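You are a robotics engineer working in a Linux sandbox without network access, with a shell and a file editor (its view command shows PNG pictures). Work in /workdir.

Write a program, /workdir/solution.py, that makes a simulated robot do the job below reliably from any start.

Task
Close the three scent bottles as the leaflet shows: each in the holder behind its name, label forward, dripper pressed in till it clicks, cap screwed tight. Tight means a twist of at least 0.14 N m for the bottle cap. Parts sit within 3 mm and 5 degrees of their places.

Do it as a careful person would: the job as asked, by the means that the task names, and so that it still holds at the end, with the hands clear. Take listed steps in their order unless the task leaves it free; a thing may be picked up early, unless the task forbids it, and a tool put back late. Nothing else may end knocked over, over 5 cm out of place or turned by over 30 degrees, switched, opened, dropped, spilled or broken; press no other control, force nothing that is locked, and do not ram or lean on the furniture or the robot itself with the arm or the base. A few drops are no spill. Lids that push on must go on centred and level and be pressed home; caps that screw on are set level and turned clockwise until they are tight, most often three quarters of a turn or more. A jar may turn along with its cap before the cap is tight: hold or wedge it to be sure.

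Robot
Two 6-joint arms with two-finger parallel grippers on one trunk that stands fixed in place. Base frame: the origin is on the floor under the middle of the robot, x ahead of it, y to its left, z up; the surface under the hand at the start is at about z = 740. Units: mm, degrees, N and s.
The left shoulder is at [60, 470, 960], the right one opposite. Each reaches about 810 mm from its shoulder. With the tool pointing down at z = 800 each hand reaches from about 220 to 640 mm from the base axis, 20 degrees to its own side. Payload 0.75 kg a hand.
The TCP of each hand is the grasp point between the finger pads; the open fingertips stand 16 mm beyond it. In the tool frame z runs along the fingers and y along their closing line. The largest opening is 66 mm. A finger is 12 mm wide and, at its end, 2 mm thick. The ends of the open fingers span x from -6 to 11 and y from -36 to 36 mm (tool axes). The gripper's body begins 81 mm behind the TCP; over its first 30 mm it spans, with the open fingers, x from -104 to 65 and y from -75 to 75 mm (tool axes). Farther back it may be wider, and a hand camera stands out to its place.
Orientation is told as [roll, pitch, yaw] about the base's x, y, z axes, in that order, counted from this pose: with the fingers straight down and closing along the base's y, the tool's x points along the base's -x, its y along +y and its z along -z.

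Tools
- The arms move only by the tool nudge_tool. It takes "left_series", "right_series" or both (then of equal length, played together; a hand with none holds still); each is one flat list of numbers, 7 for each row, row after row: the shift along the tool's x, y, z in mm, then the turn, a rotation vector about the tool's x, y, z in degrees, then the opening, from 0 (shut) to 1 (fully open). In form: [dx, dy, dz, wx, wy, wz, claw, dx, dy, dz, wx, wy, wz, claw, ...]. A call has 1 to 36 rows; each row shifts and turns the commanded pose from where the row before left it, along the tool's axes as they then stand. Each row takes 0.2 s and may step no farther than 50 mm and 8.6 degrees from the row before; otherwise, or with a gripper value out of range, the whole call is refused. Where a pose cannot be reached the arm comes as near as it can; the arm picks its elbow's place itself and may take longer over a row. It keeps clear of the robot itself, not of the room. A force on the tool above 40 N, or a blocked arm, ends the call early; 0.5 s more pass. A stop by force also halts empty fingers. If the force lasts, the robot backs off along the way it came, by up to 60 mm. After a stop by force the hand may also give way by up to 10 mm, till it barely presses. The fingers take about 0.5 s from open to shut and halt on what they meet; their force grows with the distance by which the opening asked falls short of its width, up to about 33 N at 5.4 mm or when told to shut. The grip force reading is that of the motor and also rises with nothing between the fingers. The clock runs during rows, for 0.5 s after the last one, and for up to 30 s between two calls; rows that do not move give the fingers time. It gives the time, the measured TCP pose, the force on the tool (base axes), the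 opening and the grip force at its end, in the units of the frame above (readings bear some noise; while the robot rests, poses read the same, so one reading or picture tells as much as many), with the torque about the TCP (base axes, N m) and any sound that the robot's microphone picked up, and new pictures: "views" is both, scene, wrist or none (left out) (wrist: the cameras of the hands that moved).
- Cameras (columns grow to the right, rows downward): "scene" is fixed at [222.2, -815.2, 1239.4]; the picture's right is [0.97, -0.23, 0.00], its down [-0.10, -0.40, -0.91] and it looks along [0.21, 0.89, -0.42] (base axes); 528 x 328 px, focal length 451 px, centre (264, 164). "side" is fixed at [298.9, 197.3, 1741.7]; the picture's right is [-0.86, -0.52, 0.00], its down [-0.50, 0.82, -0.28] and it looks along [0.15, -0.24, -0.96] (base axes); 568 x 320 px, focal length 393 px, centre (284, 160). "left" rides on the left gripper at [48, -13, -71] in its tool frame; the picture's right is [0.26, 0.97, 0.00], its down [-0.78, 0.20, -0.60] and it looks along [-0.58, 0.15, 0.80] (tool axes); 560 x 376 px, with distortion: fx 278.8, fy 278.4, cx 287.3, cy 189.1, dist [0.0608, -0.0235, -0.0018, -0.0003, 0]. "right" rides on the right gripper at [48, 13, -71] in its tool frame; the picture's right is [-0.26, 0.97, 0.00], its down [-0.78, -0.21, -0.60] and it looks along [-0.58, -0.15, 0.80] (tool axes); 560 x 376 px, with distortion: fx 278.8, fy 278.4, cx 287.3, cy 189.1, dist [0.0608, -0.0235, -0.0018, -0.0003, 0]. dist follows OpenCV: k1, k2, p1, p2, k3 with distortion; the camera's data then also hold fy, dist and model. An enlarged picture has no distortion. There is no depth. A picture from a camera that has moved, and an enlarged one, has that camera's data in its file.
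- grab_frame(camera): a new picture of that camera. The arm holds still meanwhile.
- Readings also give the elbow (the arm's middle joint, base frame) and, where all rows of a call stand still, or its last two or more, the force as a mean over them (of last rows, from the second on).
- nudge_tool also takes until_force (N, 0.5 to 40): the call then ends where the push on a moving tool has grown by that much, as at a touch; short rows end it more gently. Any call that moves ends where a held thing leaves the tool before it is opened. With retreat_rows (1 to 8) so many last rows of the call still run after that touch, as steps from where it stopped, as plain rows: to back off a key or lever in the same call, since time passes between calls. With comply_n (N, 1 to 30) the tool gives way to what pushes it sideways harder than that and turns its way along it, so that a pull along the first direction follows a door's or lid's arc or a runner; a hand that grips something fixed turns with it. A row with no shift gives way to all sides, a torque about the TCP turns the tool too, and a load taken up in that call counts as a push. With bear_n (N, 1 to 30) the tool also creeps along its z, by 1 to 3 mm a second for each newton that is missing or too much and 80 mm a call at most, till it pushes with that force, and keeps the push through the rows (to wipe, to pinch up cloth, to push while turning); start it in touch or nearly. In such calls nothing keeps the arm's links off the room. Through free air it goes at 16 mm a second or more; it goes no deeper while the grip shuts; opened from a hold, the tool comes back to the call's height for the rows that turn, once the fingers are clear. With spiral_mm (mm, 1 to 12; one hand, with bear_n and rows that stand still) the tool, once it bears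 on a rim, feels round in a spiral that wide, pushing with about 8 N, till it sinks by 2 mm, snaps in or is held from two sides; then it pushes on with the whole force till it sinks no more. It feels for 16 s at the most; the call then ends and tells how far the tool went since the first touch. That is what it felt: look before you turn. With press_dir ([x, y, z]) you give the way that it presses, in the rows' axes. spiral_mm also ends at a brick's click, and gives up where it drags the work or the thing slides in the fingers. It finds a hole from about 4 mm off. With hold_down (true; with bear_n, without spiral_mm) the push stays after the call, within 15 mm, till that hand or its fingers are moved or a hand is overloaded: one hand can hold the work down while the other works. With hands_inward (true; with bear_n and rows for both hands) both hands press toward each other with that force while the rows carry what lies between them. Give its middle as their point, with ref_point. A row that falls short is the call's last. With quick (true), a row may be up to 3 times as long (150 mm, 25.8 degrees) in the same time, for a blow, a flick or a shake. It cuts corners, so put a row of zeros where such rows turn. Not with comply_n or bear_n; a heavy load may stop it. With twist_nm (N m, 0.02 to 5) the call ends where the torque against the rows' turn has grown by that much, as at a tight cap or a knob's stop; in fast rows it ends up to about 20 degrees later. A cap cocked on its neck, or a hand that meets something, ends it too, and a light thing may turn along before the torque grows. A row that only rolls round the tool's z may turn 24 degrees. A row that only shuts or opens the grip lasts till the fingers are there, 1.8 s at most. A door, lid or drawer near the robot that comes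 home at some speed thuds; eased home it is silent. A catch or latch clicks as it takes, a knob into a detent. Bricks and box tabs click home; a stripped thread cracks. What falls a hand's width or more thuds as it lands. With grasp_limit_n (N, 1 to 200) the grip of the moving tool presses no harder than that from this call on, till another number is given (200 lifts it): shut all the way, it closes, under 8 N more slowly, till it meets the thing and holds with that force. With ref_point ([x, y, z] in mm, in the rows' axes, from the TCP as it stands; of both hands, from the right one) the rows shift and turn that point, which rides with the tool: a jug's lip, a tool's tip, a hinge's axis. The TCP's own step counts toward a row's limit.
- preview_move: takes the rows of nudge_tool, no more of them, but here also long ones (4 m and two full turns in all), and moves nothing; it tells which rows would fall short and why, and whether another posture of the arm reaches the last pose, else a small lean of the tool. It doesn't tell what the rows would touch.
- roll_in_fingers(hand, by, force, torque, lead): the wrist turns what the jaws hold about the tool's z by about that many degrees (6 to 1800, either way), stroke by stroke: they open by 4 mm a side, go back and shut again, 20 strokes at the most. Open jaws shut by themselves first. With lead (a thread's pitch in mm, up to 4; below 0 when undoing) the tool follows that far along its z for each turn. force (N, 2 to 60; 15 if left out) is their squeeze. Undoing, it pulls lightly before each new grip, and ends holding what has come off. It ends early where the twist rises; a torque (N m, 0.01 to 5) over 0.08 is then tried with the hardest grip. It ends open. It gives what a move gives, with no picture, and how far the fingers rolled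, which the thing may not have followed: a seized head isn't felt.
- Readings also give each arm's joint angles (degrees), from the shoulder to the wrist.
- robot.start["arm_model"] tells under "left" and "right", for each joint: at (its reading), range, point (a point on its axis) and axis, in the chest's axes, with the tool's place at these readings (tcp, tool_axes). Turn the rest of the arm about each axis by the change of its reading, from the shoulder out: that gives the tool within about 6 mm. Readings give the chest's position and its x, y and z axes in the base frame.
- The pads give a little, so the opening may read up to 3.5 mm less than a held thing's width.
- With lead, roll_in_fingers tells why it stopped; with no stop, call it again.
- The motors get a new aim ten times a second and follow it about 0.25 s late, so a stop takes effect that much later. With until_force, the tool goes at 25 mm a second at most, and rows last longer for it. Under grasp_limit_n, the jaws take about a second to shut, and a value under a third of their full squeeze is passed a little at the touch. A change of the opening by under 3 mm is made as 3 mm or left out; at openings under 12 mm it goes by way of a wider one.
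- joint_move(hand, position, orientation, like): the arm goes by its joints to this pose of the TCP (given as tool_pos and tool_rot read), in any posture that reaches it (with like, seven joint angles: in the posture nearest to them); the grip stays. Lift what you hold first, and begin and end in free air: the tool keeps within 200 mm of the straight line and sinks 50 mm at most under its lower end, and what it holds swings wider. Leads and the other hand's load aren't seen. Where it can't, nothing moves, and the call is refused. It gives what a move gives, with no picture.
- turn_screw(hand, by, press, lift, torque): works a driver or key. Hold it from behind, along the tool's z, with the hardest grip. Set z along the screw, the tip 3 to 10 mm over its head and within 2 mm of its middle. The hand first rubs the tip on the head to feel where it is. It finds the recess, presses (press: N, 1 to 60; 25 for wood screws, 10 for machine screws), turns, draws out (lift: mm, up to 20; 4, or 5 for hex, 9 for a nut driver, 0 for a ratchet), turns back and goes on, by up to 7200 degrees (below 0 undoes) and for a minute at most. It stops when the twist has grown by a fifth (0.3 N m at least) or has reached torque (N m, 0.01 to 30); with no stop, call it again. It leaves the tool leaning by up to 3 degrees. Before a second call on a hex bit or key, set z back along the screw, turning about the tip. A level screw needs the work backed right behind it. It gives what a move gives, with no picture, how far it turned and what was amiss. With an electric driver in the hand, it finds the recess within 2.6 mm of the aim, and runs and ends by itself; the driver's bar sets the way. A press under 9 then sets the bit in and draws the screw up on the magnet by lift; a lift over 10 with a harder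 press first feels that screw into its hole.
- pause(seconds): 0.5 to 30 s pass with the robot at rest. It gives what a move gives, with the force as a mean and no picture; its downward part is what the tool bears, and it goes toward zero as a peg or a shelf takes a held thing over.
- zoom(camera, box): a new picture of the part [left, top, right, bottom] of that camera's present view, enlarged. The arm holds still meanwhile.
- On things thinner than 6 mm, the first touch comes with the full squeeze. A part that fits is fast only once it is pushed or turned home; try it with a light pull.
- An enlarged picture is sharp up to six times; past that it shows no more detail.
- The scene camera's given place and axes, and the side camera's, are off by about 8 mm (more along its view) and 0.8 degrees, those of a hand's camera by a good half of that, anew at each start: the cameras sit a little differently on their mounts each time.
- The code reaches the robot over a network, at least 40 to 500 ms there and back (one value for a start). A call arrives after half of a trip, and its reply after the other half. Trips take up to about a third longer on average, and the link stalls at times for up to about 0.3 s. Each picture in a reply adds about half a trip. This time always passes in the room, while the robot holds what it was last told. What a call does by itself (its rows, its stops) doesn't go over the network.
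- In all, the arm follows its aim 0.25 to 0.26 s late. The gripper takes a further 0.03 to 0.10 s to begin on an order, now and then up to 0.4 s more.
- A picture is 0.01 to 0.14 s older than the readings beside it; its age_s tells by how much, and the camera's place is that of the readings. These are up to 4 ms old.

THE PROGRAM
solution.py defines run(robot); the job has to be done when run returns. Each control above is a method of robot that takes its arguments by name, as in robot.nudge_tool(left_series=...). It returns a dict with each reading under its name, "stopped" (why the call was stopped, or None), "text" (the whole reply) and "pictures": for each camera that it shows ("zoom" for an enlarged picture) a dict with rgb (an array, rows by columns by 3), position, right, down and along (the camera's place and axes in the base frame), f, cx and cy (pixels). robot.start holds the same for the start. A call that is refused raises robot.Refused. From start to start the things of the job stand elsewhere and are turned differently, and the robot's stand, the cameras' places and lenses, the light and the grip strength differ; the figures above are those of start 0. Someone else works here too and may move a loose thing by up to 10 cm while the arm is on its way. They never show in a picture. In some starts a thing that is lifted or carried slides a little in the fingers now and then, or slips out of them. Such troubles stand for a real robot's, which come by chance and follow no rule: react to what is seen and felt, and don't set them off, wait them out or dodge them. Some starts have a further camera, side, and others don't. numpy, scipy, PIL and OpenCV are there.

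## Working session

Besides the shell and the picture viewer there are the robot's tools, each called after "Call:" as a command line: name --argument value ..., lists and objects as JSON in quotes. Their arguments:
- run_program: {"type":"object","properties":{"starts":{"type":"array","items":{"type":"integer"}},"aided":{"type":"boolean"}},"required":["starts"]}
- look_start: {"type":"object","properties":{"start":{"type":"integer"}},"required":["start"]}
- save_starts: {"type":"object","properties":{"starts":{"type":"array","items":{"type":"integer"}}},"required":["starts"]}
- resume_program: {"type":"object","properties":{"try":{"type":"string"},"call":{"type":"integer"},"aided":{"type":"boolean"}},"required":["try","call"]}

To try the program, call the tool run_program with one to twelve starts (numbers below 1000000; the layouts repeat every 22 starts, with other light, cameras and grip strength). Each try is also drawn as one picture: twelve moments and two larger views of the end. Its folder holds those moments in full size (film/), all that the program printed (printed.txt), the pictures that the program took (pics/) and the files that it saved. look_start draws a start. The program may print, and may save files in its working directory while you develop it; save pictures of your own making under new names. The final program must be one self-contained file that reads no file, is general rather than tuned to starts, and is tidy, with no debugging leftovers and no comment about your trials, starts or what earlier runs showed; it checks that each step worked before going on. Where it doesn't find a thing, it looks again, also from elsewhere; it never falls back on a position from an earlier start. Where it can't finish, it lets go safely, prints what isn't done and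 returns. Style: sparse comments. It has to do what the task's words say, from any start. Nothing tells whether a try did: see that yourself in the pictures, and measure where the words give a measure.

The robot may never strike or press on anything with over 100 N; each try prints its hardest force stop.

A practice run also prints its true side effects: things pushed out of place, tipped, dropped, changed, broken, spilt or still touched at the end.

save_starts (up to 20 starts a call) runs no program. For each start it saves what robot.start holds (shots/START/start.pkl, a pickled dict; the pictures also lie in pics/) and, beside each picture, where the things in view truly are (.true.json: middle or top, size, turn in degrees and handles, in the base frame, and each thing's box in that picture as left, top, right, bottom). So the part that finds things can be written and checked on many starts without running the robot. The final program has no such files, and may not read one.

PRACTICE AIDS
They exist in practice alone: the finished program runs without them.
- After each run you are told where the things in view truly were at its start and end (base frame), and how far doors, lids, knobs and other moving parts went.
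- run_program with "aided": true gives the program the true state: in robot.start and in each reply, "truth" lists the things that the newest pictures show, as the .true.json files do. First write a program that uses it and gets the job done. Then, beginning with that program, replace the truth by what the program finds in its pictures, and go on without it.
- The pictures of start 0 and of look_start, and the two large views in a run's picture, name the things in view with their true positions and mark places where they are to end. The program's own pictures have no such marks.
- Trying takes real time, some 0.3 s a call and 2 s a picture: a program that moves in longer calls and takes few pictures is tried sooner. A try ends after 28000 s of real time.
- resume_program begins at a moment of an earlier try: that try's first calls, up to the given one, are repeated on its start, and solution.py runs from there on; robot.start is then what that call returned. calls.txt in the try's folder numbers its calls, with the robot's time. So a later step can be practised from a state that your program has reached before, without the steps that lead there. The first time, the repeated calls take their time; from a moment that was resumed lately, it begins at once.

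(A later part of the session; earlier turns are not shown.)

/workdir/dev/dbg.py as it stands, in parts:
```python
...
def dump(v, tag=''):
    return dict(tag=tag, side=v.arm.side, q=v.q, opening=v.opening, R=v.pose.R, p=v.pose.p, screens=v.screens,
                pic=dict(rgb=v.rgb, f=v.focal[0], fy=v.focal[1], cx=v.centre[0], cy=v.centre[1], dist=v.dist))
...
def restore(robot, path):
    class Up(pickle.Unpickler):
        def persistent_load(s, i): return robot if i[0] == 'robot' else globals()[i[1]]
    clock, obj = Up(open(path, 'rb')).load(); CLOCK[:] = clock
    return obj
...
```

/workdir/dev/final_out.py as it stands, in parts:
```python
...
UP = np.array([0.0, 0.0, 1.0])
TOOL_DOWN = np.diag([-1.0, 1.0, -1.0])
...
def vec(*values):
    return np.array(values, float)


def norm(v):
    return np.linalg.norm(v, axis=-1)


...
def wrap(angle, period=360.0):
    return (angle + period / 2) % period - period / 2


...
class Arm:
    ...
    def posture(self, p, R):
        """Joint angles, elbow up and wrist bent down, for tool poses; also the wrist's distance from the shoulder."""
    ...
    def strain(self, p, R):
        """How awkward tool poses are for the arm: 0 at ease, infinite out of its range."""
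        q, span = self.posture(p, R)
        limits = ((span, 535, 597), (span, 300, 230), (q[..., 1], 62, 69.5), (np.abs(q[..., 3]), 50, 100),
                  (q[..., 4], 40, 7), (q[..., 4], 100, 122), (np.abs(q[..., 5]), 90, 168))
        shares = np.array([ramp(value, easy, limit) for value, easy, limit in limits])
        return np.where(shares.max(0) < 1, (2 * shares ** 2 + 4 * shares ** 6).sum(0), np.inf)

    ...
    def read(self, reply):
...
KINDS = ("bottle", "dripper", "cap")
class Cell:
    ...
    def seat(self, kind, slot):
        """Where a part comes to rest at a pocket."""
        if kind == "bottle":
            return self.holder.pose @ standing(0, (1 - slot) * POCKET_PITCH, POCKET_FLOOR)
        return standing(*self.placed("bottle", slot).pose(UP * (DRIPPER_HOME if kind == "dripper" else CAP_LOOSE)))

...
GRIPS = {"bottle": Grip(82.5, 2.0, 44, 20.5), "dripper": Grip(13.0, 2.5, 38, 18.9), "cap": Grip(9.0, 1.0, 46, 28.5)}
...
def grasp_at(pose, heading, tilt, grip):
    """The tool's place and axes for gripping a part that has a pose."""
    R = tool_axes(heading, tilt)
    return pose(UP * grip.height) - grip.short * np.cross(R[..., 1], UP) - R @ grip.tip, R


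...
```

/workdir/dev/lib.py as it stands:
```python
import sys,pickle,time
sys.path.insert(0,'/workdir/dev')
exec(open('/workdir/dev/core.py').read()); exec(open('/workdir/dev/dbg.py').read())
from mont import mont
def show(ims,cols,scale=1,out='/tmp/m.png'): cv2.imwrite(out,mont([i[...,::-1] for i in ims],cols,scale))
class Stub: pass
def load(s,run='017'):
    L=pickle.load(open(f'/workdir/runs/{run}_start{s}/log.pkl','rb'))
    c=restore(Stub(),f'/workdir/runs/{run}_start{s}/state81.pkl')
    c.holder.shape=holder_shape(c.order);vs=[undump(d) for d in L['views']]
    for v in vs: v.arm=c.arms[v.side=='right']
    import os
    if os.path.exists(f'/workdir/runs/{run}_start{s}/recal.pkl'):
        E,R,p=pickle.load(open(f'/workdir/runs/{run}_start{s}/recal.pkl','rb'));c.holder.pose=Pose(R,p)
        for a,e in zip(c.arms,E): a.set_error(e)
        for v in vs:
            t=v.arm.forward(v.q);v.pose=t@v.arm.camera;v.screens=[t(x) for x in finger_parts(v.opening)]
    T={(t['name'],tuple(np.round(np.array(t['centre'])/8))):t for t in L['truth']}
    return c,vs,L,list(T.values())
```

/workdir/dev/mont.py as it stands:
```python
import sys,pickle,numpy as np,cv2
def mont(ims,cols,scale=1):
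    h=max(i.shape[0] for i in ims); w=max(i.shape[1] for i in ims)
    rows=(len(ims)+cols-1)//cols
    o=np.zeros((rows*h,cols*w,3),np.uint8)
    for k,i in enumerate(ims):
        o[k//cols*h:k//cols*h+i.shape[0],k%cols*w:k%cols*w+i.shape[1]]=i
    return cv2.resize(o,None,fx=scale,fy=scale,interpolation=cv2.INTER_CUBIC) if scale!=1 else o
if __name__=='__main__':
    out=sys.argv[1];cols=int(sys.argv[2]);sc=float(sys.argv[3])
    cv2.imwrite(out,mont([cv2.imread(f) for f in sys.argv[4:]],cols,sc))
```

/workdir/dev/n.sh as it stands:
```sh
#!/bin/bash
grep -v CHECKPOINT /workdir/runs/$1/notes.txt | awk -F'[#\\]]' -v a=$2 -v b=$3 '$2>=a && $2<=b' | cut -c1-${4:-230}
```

```bash
cd /workdir; dev/n.sh 032_start58 240 880 260 | cut -c1-260 | head -90
```

```text
[312s #240] grip bottle [585.46 187.13 765.31] yaw -33.45 lean [ 0.16 -0.21] slid [-0.07  0.12  0.09] 0.89 139 20.2 32.1
[312s #240] way [[585. 187. 786.]
[316s #243] DROPPED bottle 7 36 [552.32 172.04 794.  ]
[318s #244] TROUBLE Trouble('the left arm was stopped: the held thing left the tool (practice)')
[394s #294] seat bottle [541.52 -31.29 747.49] yaw 0.36 lean [0. 0.] 0.19 0.22
[394s #294] bottle [469. 147.]0:0.20! [ 534. -394.]0:0.08! [469. 155.]90:0.81 [469. 155.]90:0.77! [ 530. -428.]90:0.02!
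[434s #310] inspect bottle [469.23 155.42 758.43] 90.0 165.98 0.78 414
[434s #310] seat dripper [540.14  42.16 826.67] yaw 0.00 lean [0. 0.] 0.73 0.0
[434s #310] seat dripper [ 540.57 -102.04  827.99] yaw 0.00 lean [0. 0.] 0.78 0.0
[434s #310] dripper [345. -71.]0:0.89 [ 388. -108.]0:0.84 [433. -25.]0:0.78 [704. 417.]0:0.20! [641. 399.]0:0.16! [ 606. -347.]0:0.21! [ 693. -233.]0:0.09!
[434s #310] cap [ 407. -236.]0:0.96 [ 534. -247.]0:0.91 [ 615. -157.]0:0.93 [ 574. -519.]0:0.19! [ 515. -510.]0:0.14! [ 542. -487.]0:0.05!
[434s #310] righting bottle [469.23 155.42 758.43] 90.0 165.98 cost 6.62 42 left 0.0 -35.0 -> [485.   180.62 740.  ] 50.0 55.0 0
[461s #315] look bottle [515.31 144.33 758.06] yaw 166.16 lean [-55.64  13.7 ] moved [-0.49  0.54 -0.37] 0.92 116
[466s #318] look bottle [515.28 144.45 758.96] yaw 166.07 lean [-55.61  13.79] moved [-0.03  0.12  0.9 ] 0.88 159
[468s #320] settled 2 [ 0.38  0.23 -1.05] [ 0.32  0.48 -0.16]
[469s #322] look bottle [515.04 144.35 759.19] yaw 165.99 lean [-55.6   13.87] moved [-0.24 -0.11  0.23] 0.86 157
[506s #344] lower -1.9,1.2,25.5/3 -2.4,1.9,24.5/3 -1.3,1.0,21.2/2 -1.0,0.7,19.5/2 0.9,-0.6,14.3/2 0.9,-1.9,10.8/4 -0.0,-0.5,7.6/2 -0.2,-0.4,4.9/4 -0.5,-0.2,4.2/4 -0.5,0.1,3.7/3 0.4,0.2,1.8/3 0.2,0.8,1.3/3 -0.4,0.9,1.2/3 -0.7,0.7,1.1/5 -1.2,0.6,1.1/5 -1.2,0.7,1
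[589s #393] seat bottle [541.91 -31.15 747.37] yaw 0.36 lean [0. 0.] 0.17 0.24
[589s #393] bottle [485. 176.]0:0.74 [ 533. -393.]0:0.07!
[612s #409] inspect bottle [485.7  175.74 785.48] 0.0 49.66 0.84 385
[612s #409] seat dripper [539.74  42.34 827.17] yaw 0.00 lean [0. 0.] 0.68 0.0
[612s #409] seat dripper [ 540.34 -101.91  827.6 ] yaw 0.00 lean [0. 0.] 0.64 0.0
[612s #409] dripper [345. -71.]0:0.88 [ 388. -109.]0:0.88 [432. -25.]0:0.75 [640. 399.]0:0.23! [702. 416.]0:0.14! [721. 169.]0:0.15! [ 694. -233.]0:0.10!
[612s #409] cap [ 407. -236.]0:0.96 [ 534. -247.]0:0.96 [ 615. -157.]0:0.91 [ 573. -518.]0:0.19! [ 515. -513.]0:0.12! [ 544. -486.]0:0.13!
[612s #409] label [0.   0.77 0.   0.02] [1.   0.14 0.49 0.89] [0.56 0.22]
[612s #409] MOVE bottle [485.7  175.74 737.48] yaw 139.66 lean [0. 0.] 3.39 left 64.66 45.0 [541.37 -29.38 748.5 ] yaw 0.36 lean [0. 0.] 1
[625s #412] look bottle [485.59 178.49 738.03] yaw 140.70 lean [0. 0.] moved [-0.1   2.75  0.55] 0.74 158
[627s #414] label [0.77 0.   0.02 0.  ] [0.14 0.49 0.89 1.72] [0.56 0.22]
[632s #418] look bottle [484.33 178.39 738.89] yaw 140.61 lean [0. 0.] moved [-1.27 -0.1   0.86] 0.84 116
[636s #421] look bottle [484.59 177.31 738.95] yaw 138.76 lean [0. 0.] moved [ 0.26 -1.08  0.06] 0.67 114
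[640s #424] grip bottle [484.21 179.23 739.05] yaw 137.56 lean [-0.49 -0.69] slid [0.86 1.34 0.1 ] 0.88 83 20.3 32.7
[643s #427] grip bottle [486.12 181.52 757.31] yaw 136.82 lean [-0.96 -1.79] slid [ 0.19  0.85 -0.1 ] 0.84 85 20.3 32.4
[643s #427] way [[486. 182. 786.]
[658s #432] grip bottle [543.27 -35.14 785.37] yaw 2.34 lean [-0.31  0.83] slid [ 2.48 -3.55 -1.04] 0.84 85 20.0 33.1
[658s #432] way [[543. -35. 786.]
[664s #436] grip bottle [537.86 -28.14 783.27] yaw 2.21 lean [ 1.05 -0.23] slid [-0.87  1.27  0.18] 0.86 85 20.0 33.7
[676s #447] lower 3.5,-1.2,34.8/-5 2.2,-2.1,36.5/-2 -2.7,2.6,47.4/0 -1.7,2.0,46.2/-1 0.2,-0.1,41.5/-2 -0.3,0.5,41.2/-0 -0.4,0.8,38.5/1 -0.9,1.5,38.9/1 -0.8,1.6,38.7/2 -1.0,-0.2,37.1/2 -0.1,-0.5,33.8/2 2.7,-0.2,27.2/1
[678s #449] grip bottle [540.47 -30.85 775.97] yaw 0.78 lean [-0.34  0.23] slid [ 1.51 -1.65  0.39] 0.81 88 20.0 33.0
[757s #539] lower 0.9,1.5,27.5/0 0.2,0.2,25.6/2 0.1,-0.1,24.9/1 0.5,-0.6,21.5/2 -0.3,0.1,22.3/0 -0.4,0.2,22.3/2 -0.9,0.3,21.3/2 -0.9,0.3,21.4/-0 -0.9,0.3,21.4/-1 -0.5,-0.2,21.4/-2 -0.4,-0.1,21.5/-3 -0.2,-0.2,21.4/-0 -0.5,0.8,21.2/-0 0.0,1.1,21.0/3 0.0,1.1,21.0
[757s #539] inserted bottle 20.39 False
[760s #542] grip bottle [540.49 -28.16 772.22] yaw 0.71 lean [ 1.21 -3.21] slid [-0.38  2.68 -2.36] 0.84 86 19.7 33.2
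[802s #588] lower 0.9,-1.2,23.7/-7 -0.8,-0.1,26.1/-4 0.4,1.1,24.6/-5 -1.1,0.1,24.6/-5 0.2,-1.1,21.9/-4 -0.5,-0.2,22.4/-5 -0.6,0.3,23.3/-5 0.2,0.3,22.5/-6 0.7,0.3,21.0/-3 0.4,0.5,20.0/-1 0.3,-0.7,19.0/0 0.3,-0.4,19.4/1 -0.0,1.2,19.6/3 -0.1,1.8,19.9/2 -0.7,1.4,1
[802s #588] inserted bottle 18.85 False
[804s #589] short [-0.04 -0.11  4.18]
[806s #592] grip bottle [540.2  -27.65 779.85] yaw 0.71 lean [ 0.89 -1.66] slid [-0.86  2.4  -0.08] 0.82 87 19.7 32.8
[874s #669] lower 0.9,-0.6,31.3/-7 -0.7,1.2,32.5/-4 0.5,0.3,27.7/-5 -0.6,-0.1,27.5/-3 -1.2,2.0,28.6/1 0.3,-0.3,22.5/-2 0.1,-0.8,22.0/-0 0.2,-1.1,22.0/-1 0.1,-0.2,23.0/-1 0.3,-0.1,23.1/0 0.1,0.5,23.5/1 -0.2,1.3,24.1/2 -0.4,2.4,25.2/-1 1.3,0.5,21.2/-4 -1.1,-0.6,
[874s #669] inserted bottle 19.29 False
[877s #672] grip bottle [540.43 -30.54 776.51] yaw 0.27 lean [0.21 0.29] slid [-0.14  0.88  1.93] 0.81 85 19.7 33.3
[939s #742] lower 1.2,-0.0,28.0/-8 0.6,0.6,29.9/-3 0.1,0.9,30.8/-0 -1.3,2.0,31.8/1 -1.4,0.3,29.5/0 -0.4,0.8,28.9/1 -0.4,1.3,28.9/1 0.2,1.6,27.7/2 0.5,0.2,24.8/2 0.5,-0.8,21.2/2 0.3,-0.7,21.2/4 0.0,0.1,21.4/5 -0.4,0.6,21.4/4 -0.6,0.6,21.4/2 -0.7,0.3,21.4/-1 -0.
[939s #742] inserted bottle 21.06 False
[941s #743] short [1.84 0.12 4.96]
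[943s #746] grip bottle [538.54 -27.25 776.13] yaw 0.87 lean [ 0.69 -1.04] slid [-0.64  2.11  0.15] 0.84 84 19.7 33.0
[1019s #832] lower 4.0,-1.8,27.6/-7 0.8,-0.2,33.7/-2 -0.1,1.1,35.7/1 -1.2,2.2,36.5/2 -0.5,0.0,32.6/-1 0.2,0.2,30.0/1 0.4,-0.2,29.1/1 0.4,-0.3,27.9/2 0.2,-0.0,25.6/3 -0.2,-0.1,23.0/2 -0.4,2.1,23.3/2 0.2,-0.3,21.8/0 -0.6,0.0,22.3/0 -0.7,0.4,22.6/-1 -0.3,-0.5,22.
[1019s #832] inserted bottle 21.49 False
[1022s #835] grip bottle [540.68 -29.88 774.75] yaw 0.50 lean [ 0.34 -1.12] slid [-0.38  1.57 -1.13] 0.83 83 19.7 32.9
[1054s #870] lower -0.5,0.2,26.3/-7 -0.1,1.0,27.2/-5 0.8,0.3,25.4/-4 -0.2,1.7,25.3/-3 -0.5,0.5,23.6/-3 0.6,-1.1,20.7/-5 0.5,-1.3,21.1/-0 0.5,0.2,22.6/0 -0.6,1.0,24.5/1 -1.3,1.3,24.9/-2 -1.0,-0.1,23.2/-4 0.7,-0.0,21.9/-5 0.6,0.9,21.1/-4 0.3,0.8,21.2/0 0.1,0.6,2
[1054s #870] inserted bottle 20.96 False
[1055s #871] TROUBLE Trouble('a bottle would not go in')
[1059s #875] grip bottle [538.86 -27.51 789.13] yaw 1.71 lean [ 0.69 -0.45] slid [-0.7   1.58  0.24] 0.85 85 19.7 32.8
[1059s #875] way [[539. -28. 789.]
[1072s #878] DROPPED bottle 37 44 [630.4  107.28 819.04]
[1074s #879] way [[630. 107. 819.]
```

```bash
cd /workdir; ls runs/032_start58/film; python3 - <<'E'
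exec(open('/workdir/dev/lib.py').read())
ims=[cv2.imread(f'runs/032_start58/v{n:04d}.jpg')[...,::-1] for n in (436,449,542,672)]
import glob
fs=sorted(glob.glob('runs/032_start58/film/*'))
ims+= [cv2.resize(cv2.imread(f),(560,376))[...,::-1] for f in fs[6:8]]
show(ims,3,0.8)
w=restore(Stub(),'runs/032_start58/state346.pkl');c=w.cell
a=c.arms[0]
for h,t in ((-75,45),(-75,30),(-60,45),(-45,35)):
    p,R=grasp_at(c.seat('bottle',1),h,t,GRIPS['bottle']);print(h,t,a.posture(p,R),a.strain(p,R))
E
grep "#539\] lower\|#588\] lower" runs/032_start58/notes.txt | cut -c1-1500
```

```text
00_0s.png
01_47s.png
02_93s.png
03_167s.png
04_261s.png
05_417s.png
06_704s.png
07_866s.png
08_1071s.png
09_1320s.png
10_1649s.png
11_1977s.png
-75 45 (array([ 39.21,  54.38,  51.77,  38.99,  40.48, -60.36]), np.float64(567.8576818079829)) 0.6503406593338888
-75 30 (array([ 41.79,  68.45,  17.58,  16.84,  67.58, -37.69]), np.float64(608.240477876633)) inf
-60 45 (array([ 42.76,  49.98,  60.46,  27.09,  27.05, -38.66]), np.float64(550.2446385749203)) 0.44466174105933065
-45 35 (array([46.72, 54.52, 46.94, -1.58, 41.88,  0.72]), np.float64(576.2453219998413)) 1.2318108410388067
[757s #539] lower 0.9,1.5,27.5/0 0.2,0.2,25.6/2 0.1,-0.1,24.9/1 0.5,-0.6,21.5/2 -0.3,0.1,22.3/0 -0.4,0.2,22.3/2 -0.9,0.3,21.3/2 -0.9,0.3,21.4/-0 -0.9,0.3,21.4/-1 -0.5,-0.2,21.4/-2 -0.4,-0.1,21.5/-3 -0.2,-0.2,21.4/-0 -0.5,0.8,21.2/-0 0.0,1.1,21.0/3 0.0,1.1,21.0/5 0.0,0.9,21.0/6 0.0,1.3,21.0/6 0.1,-0.6,21.3/4 0.7,-1.0,21.3/5 0.5,-0.5,21.2/6 0.1,0.4,20.8/6 -0.0,1.0,20.6/6 -0.3,1.2,20.7/8 -0.6,1.6,20.6/7 -1.3,2.8,20.4/7 -0.7,1.7,20.4/3 0.5,-0.1,20.6/4 0.4,-0.2,20.6/2 1.1,-2.8,20.8/3 -0.9,-1.5,21.0/2 -0.9,-1.3,20.9/4 -1.1,-0.7,20.6/5 -1.0,0.7,20.3/6 -1.4,1.5,20.2/4 -1.0,1.1,20.3/2 -1.1,0.9,20.4/0 -0.0,-0.4,20.5/0 0.2,-0.2,20.5/1 0.4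,-0.3,20.5/2 1.5,-0.3,20.6/1 0.8,0.2,20.6/3 -0.5,1.1,20.5/4 -0.9,1.4,20.4/4 -1.0,0.7,20.5/0 -0.8,0.6,20.5/4 -1.1,1.3,20.6/5 -1.2,1.3,20.7/2 -0.9,1.1,20.5/2 0.4,-0.0,20.5/3 1.1,-1.0,20.5/2 1.8,-1.6,22.0/-1 1.8,-0.2,21.7/0 -0.0,0.4,23.2/1 -0.3,-0.3,21.9/-0 -0.4,-0.2,21.8/2 -0.5,-0.2,21.0/3 -1.0,1.1,21.1/3 -1.0,1.4,20.4/4 -1.3,1.5,20.4/1 -0.1,-0.1,20.4/-1 -0.2,-0.1,20.4/1 -0.1,-0.2,20.3/2 0.7,-0.1,20.5/0 1.0,-0.2,20.5/1 0.1,0.4,20.3/1 -0.1,0.6,20.3/3 -0.2,0.7,20.3/3 -0.8,1.0,20.4/5 -1.6,1.9,20.3/4 -0.8,0.8,20.5/1 -0.6,0.8,20.6/5 -0.6,0.5,20.6/2 -0.1,0.0,20.5/3 -0.1,0.0,20.5/3 -0.1,0.0,20.5/3 0.6,-0.7,20.6/2 0.7,0.3,20.6/5 0.8,0.3,20.5/5 0.5,0.8,20.5/6 0.1,1.2,20.4/8 -0.4,1.3,20.4/8 -0.5,1.3,20.4/5 -1.0,1.8,20.4/5 -1.0,1.8,20.4/6 -0.9,-0.2,20.6/5 -0.6,-0.2,20.6/6 -0.4,-0.2,20.5/3 1.7,-0.8,20.9/2 1.7,-0.4,20.7/4 0.2,0.6,20.4/6
[802s #588] lower 0.9,-1.2,23.7/-7 -0.8,-0.1,26.1/-4 0.4,1.1,24.6/-5 -1.1,0.1,24.6/-5 0.2,-1.1,21.9/-4 -0.5,-0.2,22.4/-5 -0.6,0.3,23.3/-5 0.2,0.3,22.5/-6 0.7,0.3,21.0/-3 0.4,0.5,20.0/-1 0.3,-0.7,19.0/0 0.3,-0.4,19.4/1 -0.0,1.2,19.6/3 -0.1,1.8,19.9/2 -0.7,1.4,19.8/0 -1.1,0.3,19.2/-2 -0.7,-0.0,19.1/-1 -0.6,-0.1,19.1/-1 -0.7,0.1,19.2/-1 -0.9,0.2,19.2/1 -0.8,0.3,19.3/0 -0.7,0.4,19.2/3 -0.7,0.5,19.1/3 -0.7,0.4,19.1/2 -0.4,-0.4,19.1/4 -0.4,-0.4,19.1/3 0.6,-1.0,18.9/3 -0.0,0.1,19.1/4 0.2,0.6,19.0/6 -0.0,1.2,19.1/6 0.0,1.4,19.2/6 -0.6,1.8,19.3/8 -0.6,1.5,19.2/5 -0.4,1.1,19.2/3 -0.5,0.5,19.2/3 -0.6,0.5,19.2/5 -0.3,0.2,19.0/4 -0.2,-0.0,18.9/4 0.0,-0.1,19.0/5 -0.0,-0.1,19.0/4 0.1,-0.1,19.0/5 0.1,-0.0,19.0/7 -0.1,-0.0,18.9/8 -0.0,0.3,19.0/8 -0.3,0.5,18.9/8 -0.3,0.5,18.8/8 -0.5,0.8,18.9/9
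```

View /tmp/m.png

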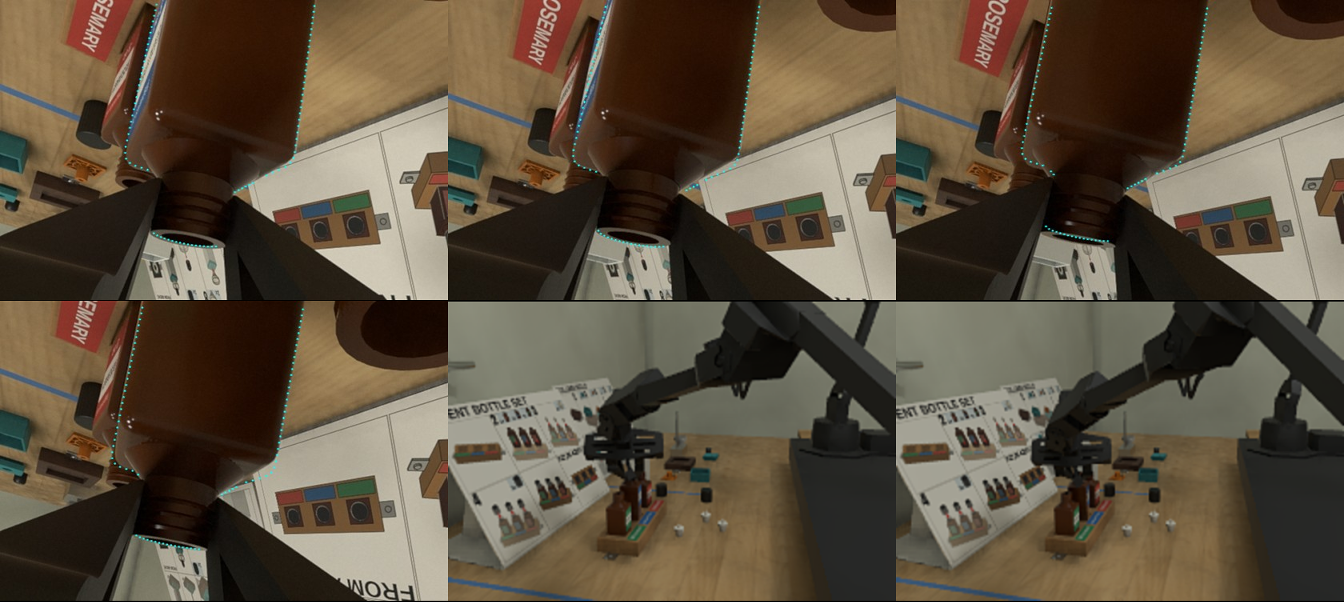

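```bash
cd /workdir; cat > dev/ins.py <<'E'
import re,glob,collections,sys
st=collections.defaultdict(list)
for f in sorted(glob.glob('/workdir/runs/0*/notes.txt')):
    if int(f.split('/')[-2][:3])<int(sys.argv[1]): continue
    cur=None
    for l in open(f):
        m=re.search(r'MOVE (\w+) .*? (left|right) (\S+) (\S+) \[.*\] (\S+)$',l)
        if m: cur=[m[1],float(m[4]),0,f.split('/')[-2],m[2],m[3],m[5]]
        m=re.search(r'inserted (\w+) (\S+)',l)
        if m and cur:
            if cur[2]==0: st[cur[0],cur[1]].append(cur)
            cur[2]+=1
for k in sorted(st):
    print(k,len(st[k]),dict(collections.Counter(c[2] for c in st[k])),[c[3:] for c in st[k] if c[2]>1][:5])
E
python3 dev/ins.py 21
```

```text
('bottle', 25.0) 51 {1: 50, 2: 1} [['031_start41', 'right', '10.13', '2']]
('bottle', 30.0) 73 {1: 71, 2: 1, 4: 1} [['022_start88', 'right', '66.39', '2'], ['031_start42', 'right', '20.38', '1']]
('bottle', 35.0) 16 {1: 16} []
('bottle', 40.0) 27 {1: 27} []
('bottle', 45.0) 16 {1: 14, 2: 1, 6: 1} [['027_start133', 'left', '-14.62', '0'], ['032_start58', 'left', '64.66', '1']]
('bottle', 50.0) 2 {1: 2} []
('cap', 15.0) 1 {1: 1} []
('cap', 20.0) 9 {1: 7, 2: 2} [['029_start19', 'right', '10.0', '2'], ['031_start42', 'right', '-35.0', '2']]
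('cap', 25.0) 42 {4: 3, 1: 36, 6: 1, 2: 2} [['021_start66', 'right', '85.0', '2'], ['021_start67', 'right', '85.0', '2'], ['021_start68', 'right', '5.0', '2'], ['021_start71', 'right', '60.0', '2'], ['021_start74', 'right', '-40.0', '1']]
('cap', 30.0) 42 {1: 38, 2: 4} [['021_start67', 'right', '-40.0', '0'], ['021_start71', 'right', '80.0', '1'], ['021_start72', 'right', '55.0', '1'], ['027_start120', 'right', '15.0', '1']]
('cap', 35.0) 9 {1: 9} []
('cap', 40.0) 24 {1: 24} []
('cap', 45.0) 5 {1: 5} []
('dripper', 20.0) 8 {1: 8} []
('dripper', 25.0) 46 {1: 46} []
('dripper', 30.0) 63 {1: 63} []
('dripper', 35.0) 18 {1: 18} []
```

```bash
cd /workdir; python3 - <<'E'
exec(open('/workdir/dev/lib.py').read())
L=pickle.load(open('runs/032_start58/log.pkl','rb'));rec=L['rec']
tot=np.zeros(3)
for i in range(449,539,3):
    s=np.zeros(6)
    for j in range(i,i+3):
        name,kw,r,_=rec[j]
        if name!='nudge_tool': print(j,name);continue
        R=Rotation.from_euler('xyz',r['left_tool_rot'],degrees=True).as_matrix()@TOOL_DOWN
        row=np.array(kw['left_series']).reshape(-1,7).sum(0)
        tot+=R@row[:3]
    print(i,tot.round(1),r['left_tool_pos'],r['left_wrist_force'],r['left_joint angles'][4:],r['stopped'])
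print(rec[480][2]['text'])
E
```

```text
449 [ 2.8  2.7 -6.6] [533.4, -20.8, 871.2] [-11.4, 9.7, 1.9] [37.7, 44.0, -58.3] None
452 [ 2.6  2.5 -8.2] [534.4, -21.5, 871.0] [-15.2, 11.0, 2.0] [37.7, 44.0, -58.3] None
455 [ 1.1  0.5 12.4] [534.0, -21.2, 871.1] [16.0, -12.5, -2.4] [37.6, 44.1, -58.3] None
458 [-0.7  0.8  0.2] [533.4, -21.8, 870.9] [-1.1, 0.8, -0.2] [38.2, 43.4, -59.2] None
461 [  1.2   5.6 -11.6] [533.2, -21.5, 870.6] [13.6, -10.5, 5.7] [38.6, 43.3, -59.3] None
464 [ -1.8   2.9 -15.5] [533.0, -20.5, 871.0] [-3.3, 4.3, 4.7] [37.7, 44.3, -58.7] None
467 [  1.3   4.  -19.4] [533.6, -22.0, 870.3] [-10.9, 8.8, 6.4] [38.1, 44.2, -59.0] None
470 [  1.6   6.2 -15.1] [534.4, -22.9, 869.9] [13.0, -10.3, 7.4] [38.9, 43.2, -59.5] None
473 [  2.2   8.2 -10.6] [532.6, -20.6, 870.2] [-0.2, -1.3, 2.4] [38.8, 43.4, -60.0] None
476 [ -0.5   1.3 -14.4] [534.7, -20.4, 870.7] [-8.5, 8.5, 3.6] [37.3, 44.4, -58.1] None
479 [  1.3   2.7 -10. ] [534.3, -22.7, 869.9] [10.9, -7.1, 4.5] [37.7, 43.9, -58.7] None
482 [1.1 4.1 2.8] [533.1, -20.8, 870.2] [15.7, -11.9, 0.0] [38.0, 43.1, -58.8] None
485 [ 1.3  4.  -9.4] [532.3, -20.7, 870.3] [-14.7, 10.2, 1.3] [38.3, 43.6, -59.0] None
488 [  2.8   4.5 -13.4] [534.2, -21.9, 870.0] [-14.9, 9.6, 3.5] [38.4, 43.7, -59.1] None
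491 [-0.7  3.  -8.9] [534.6, -21.6, 870.1] [12.2, -8.2, 5.2] [38.8, 43.8, -59.5] None
494 [-1.5  4.3 -4.3] [532.8, -20.7, 870.1] [16.1, -11.4, 3.3] [38.4, 43.1, -59.1] None
497 [ 1.9  2.8 -6.6] [532.5, -21.4, 871.5] [-15.3, 11.4, 0.0] [37.6, 44.7, -58.2] None
500 [ 1.4  1.2 -8.4] [534.6, -21.4, 871.5] [-7.3, 6.6, 1.9] [37.4, 45.1, -57.9] None
503 [ 2.7  3.  -4. ] [534.7, -22.4, 870.0] [11.5, -7.4, 3.5] [38.0, 44.6, -58.8] None
506 [-0.2  2.4 -0.3] [533.1, -20.9, 870.0] [9.0, -5.7, 0.7] [38.4, 43.6, -59.7] None
509 [ 1.5  3.3 -8.3] [532.8, -21.1, 870.2] [-15.0, 11.2, 0.8] [37.9, 44.1, -58.5] None
512 [  2.1   3.9 -12.3] [533.9, -21.7, 869.9] [2.3, -2.4, 3.2] [38.0, 44.1, -58.8] None
515 [2.1 5.  0.5] [533.7, -21.2, 870.1] [13.5, -10.9, 1.2] [38.8, 43.3, -59.9] None
518 [ -1.1   4.7 -11.6] [533.3, -21.0, 870.2] [-4.0, 2.7, 2.6] [38.3, 43.3, -59.2] None
521 [ -0.8   4.4 -15.4] [533.2, -20.7, 870.3] [-13.4, 9.3, 2.1] [37.8, 43.8, -58.4] None
524 [  1.4   4.9 -19.4] [533.7, -21.5, 870.1] [-11.2, 8.3, 6.5] [38.4, 44.5, -59.1] None
527 [  2.5   6.8 -15.1] [534.3, -22.1, 870.0] [-2.7, 1.9, 4.7] [38.3, 44.1, -58.9] None
530 [  2.    9.  -10.5] [534.1, -20.2, 870.2] [13.1, -11.4, 5.3] [39.0, 43.2, -59.8] None
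533 [ -2.4   4.2 -14.3] [532.2, -20.5, 870.6] [-11.6, 9.9, 2.2] [38.0, 43.8, -58.6] None
536 [  1.8   5.1 -18.3] [534.1, -22.0, 870.1] [-12.3, 9.5, 5.2] [37.8, 44.5, -58.3] None
time_s: 707.5
left_tool_pos: [534.2, -22.4, 870.1]
left_tool_rot: [0.8, -44.2, -77.3]
left_wrist_force: [-4.1, 5.4, 5.8]
left_wrist_torque: [0.26, 0.15, -0.19]
left_opening: 19.8
left_finger_force: 33.5
left_joint angles: [39.0, 53.8, 0.0, 50.8, 37.2, 44.1, -58.0]
left_elbow: [276.1, 294.9, 1088.9]
right_tool_pos: [339.1, -415.6, 992.9]
right_tool_rot: [6.2, -3.5, 12.2]
right_wrist_force: [0.8, 0.6, -0.3]
right_wrist_torque: [0.02, -0.01, 0.05]
right_opening: 65.9
right_finger_force: 0.0
right_joint angles: [6.5, -14.4, 0.0, 118.8, 6.8, 72.9, -7.8]
right_elbow: [43.1, -471.9, 1264.9]
left joints allow a turn about the tool's z of: [110.0, -230.0]
chest position: [-0.1, -0.0, 960.0]
chest axes: [[1.0, 0.0, 0.0], [0.0, 1.0, 0.0], [0.0, 0.0, 1.0]]
```

```bash
cd /workdir; python3 - <<'E'
exec(open('/workdir/dev/lib.py').read())
L=pickle.load(open('runs/032_start58/log.pkl','rb'));rec=L['rec']
for i in (431,435,448,541,591,671,745,834):
    name,kw,r,_=rec[i]
    print(i,name,[(t['name'][:4],t['centre'],t['yaw'],t['tilt']) for t in r.get('truth') or [] if 'scent' in t['name']])
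print([t for t in rec[448][2]['truth'] if 'euca' in t['name']])
E
grep "seated\|calibration" runs/032_start58/notes.txt | cut -c1-200
```

```text
431 zoom [('spea', [538.0, 42.0, 796.0], -89.0, 0), ('euca', [538.0, -32.0, 834.0], -81.0, 2), ('rose', [538.0, -102.0, 796.0], -91.0, 0), ('scen', [788.0, -39.0, 873.0], -94.0, 0)]
435 zoom [('spea', [538.0, 42.0, 796.0], -89.0, 0), ('euca', [534.0, -26.0, 832.0], -82.0, 3), ('rose', [538.0, -102.0, 796.0], -91.0, 0), ('scen', [788.0, -39.0, 873.0], -94.0, 0)]
448 zoom [('spea', [538.0, 42.0, 796.0], -89.0, 0), ('euca', [535.0, -27.0, 824.0], -84.0, 2), ('rose', [538.0, -102.0, 796.0], -91.0, 0), ('scen', [788.0, -39.0, 873.0], -94.0, 0)]
541 zoom [('spea', [538.0, 42.0, 796.0], -89.0, 0), ('euca', [535.0, -24.0, 823.0], -79.0, 5), ('rose', [538.0, -102.0, 796.0], -91.0, 0), ('scen', [788.0, -39.0, 873.0], -94.0, 0)]
591 zoom [('spea', [538.0, 42.0, 796.0], -89.0, 0), ('euca', [535.0, -23.0, 830.0], -78.0, 2), ('rose', [538.0, -102.0, 796.0], -91.0, 0), ('scen', [788.0, -39.0, 873.0], -94.0, 0)]
671 zoom [('spea', [538.0, 42.0, 796.0], -89.0, 0), ('euca', [534.0, -24.0, 825.0], -78.0, 1), ('rose', [538.0, -102.0, 796.0], -91.0, 0), ('scen', [788.0, -39.0, 873.0], -94.0, 0)]
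745 zoom [('spea', [538.0, 42.0, 796.0], -89.0, 0), ('euca', [533.0, -22.0, 824.0], -78.0, 2), ('rose', [538.0, -102.0, 796.0], -91.0, 0), ('scen', [788.0, -39.0, 873.0], -94.0, 0)]
834 zoom [('spea', [538.0, 42.0, 796.0], -89.0, 0), ('euca', [535.0, -25.0, 824.0], -78.0, 1), ('rose', [538.0, -102.0, 796.0], -91.0, 0), ('scen', [788.0, -39.0, 873.0], -94.0, 0)]
[{'name': 'eucalyptus scent bottle', 'centre': [535.0, -27.0, 824.0], 'size': [40.0, 40.0, 96.0], 'yaw': -84.0, 'tilt': 2, 'foot_top_z': [776.0, 873.0]}]
[96s #84] calibration [ 0.4  0.5  0.3  0.5  0.6  0.5  0.6  0.3  0.7  0.7  0.5  0.8  0.9 33.7  0.4  0.8] [541.37 -29.38 740.  ] 0.36
[206s #163] seated [-0.48 -0.56 -0.11] yaw -0.97 lean [0. 0.]
[270s #214] seated [ 0.02  0.2  -0.18] yaw 0.16 lean [0. 0.]
```

```bash
cd /workdir; python3 - <<'E'
exec(open('/workdir/dev/lib.py').read())
L=pickle.load(open('runs/032_start58/log.pkl','rb'));rec=L['rec']
for i in range(408,428):
    name,kw,r,_=rec[i]
    if name=='zoom': print(i+1,name,[(t['name'][:4],t['centre'],t['yaw']+90,t['tilt']) for t in r.get('truth') or [] if 'euca' in t['name']])
ims=[cv2.imread(f'runs/032_start58/v{n:04d}.jpg')[...,::-1] for n in (412,418,421,424,427,432)]
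show(ims,3,0.8)
E
```

```text
409 zoom [('euca', [483.0, 176.0, 788.0], 140.0, 0)]
412 zoom [('euca', [483.0, 176.0, 788.0], 140.0, 0)]
418 zoom [('euca', [483.0, 176.0, 788.0], 140.0, 0)]
421 zoom [('euca', [483.0, 176.0, 788.0], 140.0, 0)]
424 zoom [('euca', [482.0, 177.0, 788.0], 138.0, 1)]
427 zoom [('euca', [483.0, 178.0, 806.0], 138.0, 1)]
```

View /tmp/m.png

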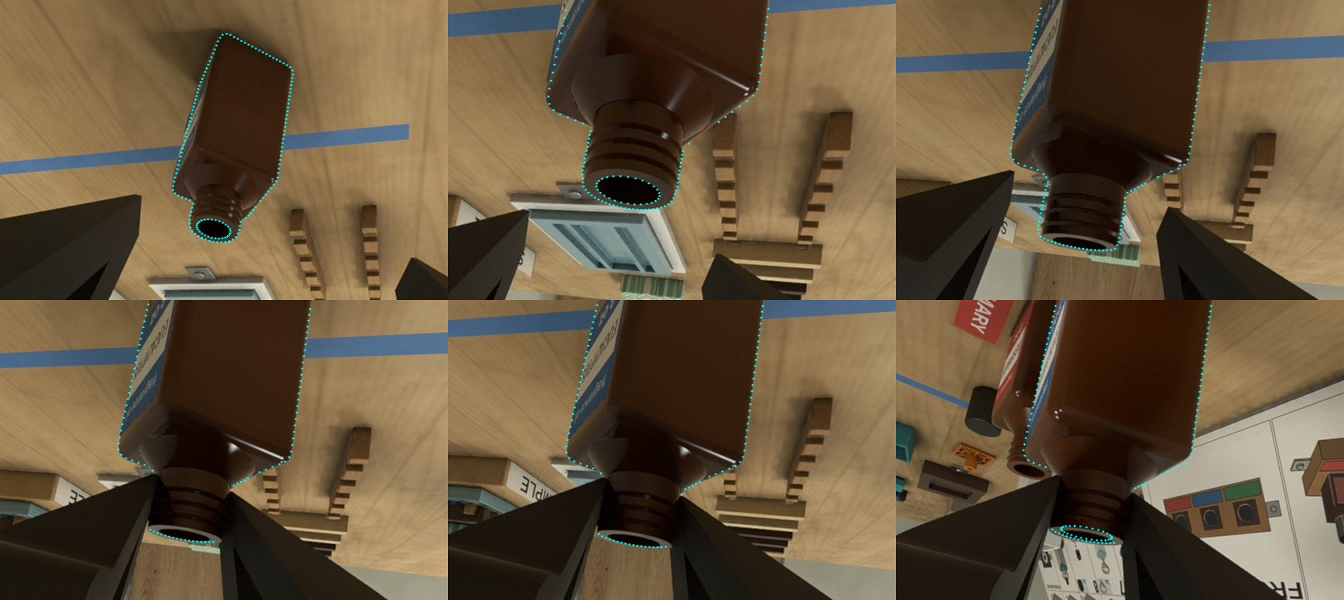

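```bash
cd /workdir; cat > dev/slide1.py <<'E'
exec(open('/workdir/dev/lib.py').read())
import glob,re,os
rows=[]
for d in sorted(glob.glob('/workdir/runs/0[23]*')):
    if not os.path.exists(d+'/log.pkl') or not os.path.exists(d+'/notes.txt'): continue
    if int(d.split('/')[-1][:3]) in (24,26,30): continue
    try: rec=pickle.load(open(d+'/log.pkl','rb'))['rec']
    except Exception as e: continue
    prev=None
    for l in open(d+'/notes.txt'):
        if ' MOVE ' in l or 'TROUBLE' in l: prev=None
        m=re.search(r'#(\d+)\] grip (\w+) \[(.*?)\] yaw (\S+) lean \[(.*?)\] slid \[(.*?)\] (\S+)',l)
        if not m: continue
        n=int(m[1]);T=rec[n-1][2].get('truth') if n<=len(rec) else None
        if not T: continue
        p=np.array(m[3].split(),float);yaw=float(m[4]);lean=np.array(m[5].split(),float);slid=np.array(m[6].split(),float)
        h={'bottle':48,'cap':15,'dripper':12}[m[2]];c=p+h*vec(*np.radians(lean),1)
        ts=[t for t in T if m[2] in t['name'] and (m[2]!='bottle' or 'cap' not in t['name'])]
        if not ts: continue
        t=min(ts,key=lambda t:norm(t['centre']-c))
        rows.append((d.split('/')[-1],n,m[2],wrap(yaw-t['yaw']-90,90) if m[2]=='bottle' else 0,norm(lean),t['tilt'],c-t['centre'],slid,float(m[7])))
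pickle.dump(rows,open('/tmp/slide.pkl','wb'))
for k in KINDS:
    R=[r for r in rows if r[2]==k];print(k,len(R),'yaw err pct',np.percentile([abs(r[3]) for r in R],[50,90,99]))
    for r in R:
        if abs(r[3])>3.5 or abs(r[4]-r[5])>3.5 or norm(r[7])>4: print('  ',r[0],r[1],'yawerr %.1f lean %.1f true %d'%r[3:6],r[6].round(1),'slid',r[7],r[8])
E
python3 dev/slide1.py | cut -c1-150
```

```text
bottle 947 yaw err pct [ 0.39  1.22 10.21]
   020_start49 206 yawerr 4.4 lean 0.6 true 1 [-0.9 -0.6  0.2] slid [-0.22  0.09  0.  ] 0.78
   020_start50 177 yawerr -5.3 lean 0.6 true 1 [ 3.   4.4 -0.3] slid [ 1.55  0.24 -0.18] 0.74
   020_start50 184 yawerr -8.2 lean 0.3 true 2 [ 4.2  6.5 -1.8] slid [ 0.79  1.78 -0.5 ] 0.69
   020_start50 206 yawerr -8.3 lean 0.9 true 3 [ 4.1  6.  -1.5] slid [-0.43 -1.23  0.11] 0.66
   020_start50 213 yawerr -8.5 lean 0.8 true 3 [ 3.8  5.4 -0.5] slid [-0.25 -0.98  0.15] 0.67
   020_start50 228 yawerr -9.0 lean 0.7 true 3 [ 3.5  5.2 -0.4] slid [-0.37 -0.62  0.15] 0.73
   020_start50 239 yawerr -10.1 lean 0.2 true 2 [ 3.2  4.6 -0.7] slid [-0.19 -0.38  0.07] 0.69
   020_start50 268 yawerr -9.3 lean 2.0 true 3 [ 3.   4.1 -0.3] slid [-1.29 -2.92  0.41] 0.73
   020_start50 274 yawerr -9.5 lean 0.3 true 2 [ 2.9  4.6 -0.8] slid [-0.13  0.15  0.02] 0.69
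   020_start50 291 yawerr -11.2 lean 1.5 true 2 [ 3.2  4.3 -0.2] slid [1.06 2.17 0.24] 0.62
   020_start50 303 yawerr -12.2 lean 0.6 true 2 [ 3.5  4.3 -0.6] slid [-0.33 -0.91 -0.25] 0.68
   020_start50 318 yawerr -9.8 lean 1.7 true 3 [ 2.7  3.9 -0.3] slid [-1.04 -2.84  0.23] 0.73
   020_start50 325 yawerr -10.4 lean 0.3 true 1 [3.  3.2 0. ] slid [-0.1  -0.15  0.05] 0.71
   020_start50 350 yawerr -10.9 lean 1.4 true 1 [ 2.4  2.9 -2. ] slid [ 0.89  3.03 -0.26] 0.77
   020_start51 167 yawerr 0.1 lean 2.9 true 8 [ 3.4 -0.6 10.1] slid [ 0.83 -6.02 -1.08] 0.46
   020_start54 175 yawerr -2.5 lean 6.7 true 1 [ 9.1 -2.2 -0.1] slid [ 8.56 -3.92  1.22] 0.58
   020_start54 178 yawerr -3.1 lean 6.4 true 1 [ 9.2 -2.7 -1.2] slid [ 0.1  -0.41 -0.28] 0.63
   020_start54 181 yawerr -2.9 lean 0.8 true 7 [ 8.1 -3.1 -0.1] slid [-0.33  0.15 -0.03] 0.62
   020_start54 186 yawerr -3.4 lean 0.3 true 7 [ 8.8 -3.4 -0.1] slid [-0.4   0.23 -0.03] 0.59
   022_start94 254 yawerr 2.1 lean 22.0 true 26 [-2.5  5.2  3.9] slid [ 13.75 -33.74   6.51] 0.68
   022_start95 330 yawerr -0.5 lean 1.5 true 2 [ 3.4 -2.1 -2.2] slid [ 0.84  0.12 -5.09] 0.98
   029_start19 177 yawerr 4.5 lean 0.1 true 1 [-1.1 -2.   0.6] slid [0.09 0.17 0.35] 0.84
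   031_start42 393 yawerr -4.2 lean 0.5 true 1 [ 4.9 -3.5 -1. ] slid [-0.26 -0.77  0.05] 0.83
   032_start44 656 yawerr -3.3 lean 1.5 true 1 [ 3.5 -6.2  0.9] slid [ 2.8  -3.5  -0.58] 0.76
   032_start44 659 yawerr -1.6 lean 0.1 true 1 [ 0.2 -2.   2.4] slid [-3.6   4.73  1.53] 0.82
   032_start58 432 yawerr -6.7 lean 0.9 true 2 [ 5.  -2.4 -0.6] slid [ 2.48 -3.55 -1.04] 0.84
   032_start58 436 yawerr -5.8 lean 1.1 true 3 [ 4.7 -2.3 -0.7] slid [-0.87  1.27  0.18] 0.86
   032_start58 449 yawerr -5.2 lean 0.4 true 2 [ 5.2 -3.7 -0. ] slid [ 1.51 -1.65  0.39] 0.81
   032_start58 542 yawerr -10.3 lean 3.4 true 5 [ 6.5 -6.8 -2.8] slid [-0.38  2.68 -2.36] 0.84
   032_start58 592 yawerr -11.3 lean 1.9 true 2 [ 5.9 -6.  -2.1] slid [-0.86  2.4  -0.08] 0.82
   032_start58 672 yawerr -11.7 lean 0.4 true 1 [ 6.6 -6.3 -0.5] slid [-0.14  0.88  1.93] 0.81
   032_start58 746 yawerr -11.1 lean 1.2 true 2 [ 6.1 -6.1  0.1] slid [-0.64  2.11  0.15] 0.84
   032_start58 835 yawerr -11.5 lean 1.2 true 1 [ 6.  -5.8 -1.2] slid [-0.38  1.57 -1.13] 0.83
   032_start58 875 yawerr -11.3 lean 0.8 true 1 [ 6.4 -5.9 -0.9] slid [-0.7   1.58  0.24] 0.85
dripper 581 yaw err pct [0. 0. 0.]
cap 609 yaw err pct [0. 0. 0.]
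   020_start46 1047 yawerr 0.0 lean 5.4 true 1 [-0.   0.2 -0.2] slid [ 0.04  0.12 -0.75] 0.67
   020_start48 1035 yawerr 0.0 lean 5.4 true 0 [ 6.2 -1.   2.5] slid [-0.35 -0.54  1.72] 0.76
   020_start48 1045 yawerr 0.0 lean 5.9 true 0 [ 6.9 -1.   1.9] slid [-0.24 -0.33  1.8 ] 0.78
   020_start48 1112 yawerr 0.0 lean 4.0 true 0 [ 7.3 -0.7  1.2] slid [-0.4  -0.77  1.3 ] 0.75
   020_start48 1133 yawerr 0.0 lean 2.7 true 10 [  9.4   2.7 -16.6] slid [1.   2.58 0.9 ] 0.49
   020_start50 1333 yawerr 0.0 lean 7.7 true 1 [-0.8  0.4 -0.1] slid [-0.16 -0.02 -0.2 ] 0.53
   020_start52 740 yawerr 0.0 lean 4.9 true 1 [ 0.7 -1.8  2.8] slid [-0.4  -0.41  2.29] 0.68
```

```bash
cd /workdir; cat > dev/slide2.py <<'E'
exec(open('/workdir/dev/lib.py').read())
import glob,re,os,json
cases=[]
for d in sorted(glob.glob('/workdir/runs/03[12]*')+glob.glob('/workdir/runs/02[159]*')):
    if not os.path.exists(d+'/log.pkl'): continue
    rec=pickle.load(open(d+'/log.pkl','rb'))['rec']
    state=None;slot=None
    for l in open(d+'/notes.txt'):
        m=re.search(r'#(\d+)\] CHECKPOINT',l)
        if m: state=int(m[1])
        m=re.search(r'#(\d+)\] grip bottle \[(.*?)\] yaw (\S+) lean \[(.*?)\] slid \[(.*?)\] (\S+)',l)
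        if not m: continue
        n=int(m[1]);f=f'{d}/pics/{n:03d}_zoom.png'
        if not os.path.exists(f): continue
        p=np.array(m[2].split(),float);yaw=float(m[3]);lean=np.array(m[4].split(),float)
        T=[t for t in rec[n-1][2]['truth'] if 'scent bottle' in t['name'] and 'leaflet' not in t['name']]
        if not T: continue
        t=min(T,key=lambda t:norm(t['centre']-p-48*UP))
        cases.append(dict(d=d,n=n,f=f,state=state,p=p,yaw=yaw,lean=lean,match=float(m[6]),t=t,reply=rec[n-2][2],pic=rec[n-1][3]['zoom']))
pickle.dump(cases,open('/tmp/cases.pkl','wb'));print(len(cases))
print([(c['d'][-7:],c['n']) for c in cases if abs(wrap(c['yaw']-c['t']['yaw']-90))>3])
print(np.percentile([c['match'] for c in cases],[5,25,50,75,95]))
E
python3 dev/slide2.py; ls runs/032_start58/pics | grep png | tr '\n' ' ' | cut -c1-2600 | tail -c 900
```

```text
47
[('start58', 592)]
[0.85 0.91 0.93 0.97 1.  ]
om.png 1251_left.png 1253_zoom.png 1256_left.png 1258_zoom.png 1264_left.png 1267_left.png 1270_left.png 1273_left.png 1276_left.png 1279_left.png 127_left.png 1282_left.png 1286_right.png 1289_right.png 1292_right.png 1295_right.png 1298_right.png 1301_right.png 1304_right.png 1308_left.png 130_left.png 1310_zoom.png 1314_left.png 1316_zoom.png 1319_left.png 1321_zoom.png 1326_left.png 1329_left.png 1332_left.png 1335_left.png 1338_left.png 1341_left.png 1344_left.png 1348_right.png 1351_right.png 1354_right.png 1357_right.png 135_zoom.png 1360_right.png 1364_right.png 1367_right.png 1371_left.png 1373_zoom.png 1376_left.png 1378_zoom.png 137_right.png 1381_left.png 1383_zoom.png 142_zoom.png 145_zoom.png 149_zoom.png 152_zoom.png 157_zoom.png 165_zoom.png 190_zoom.png 197_zoom.png 200_left.png 204_zoom.png 207_zoom.png 211_zoom.png 214_zoom.png 219_zoom.png 229_zoom.png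 246_zoom.png 2
```

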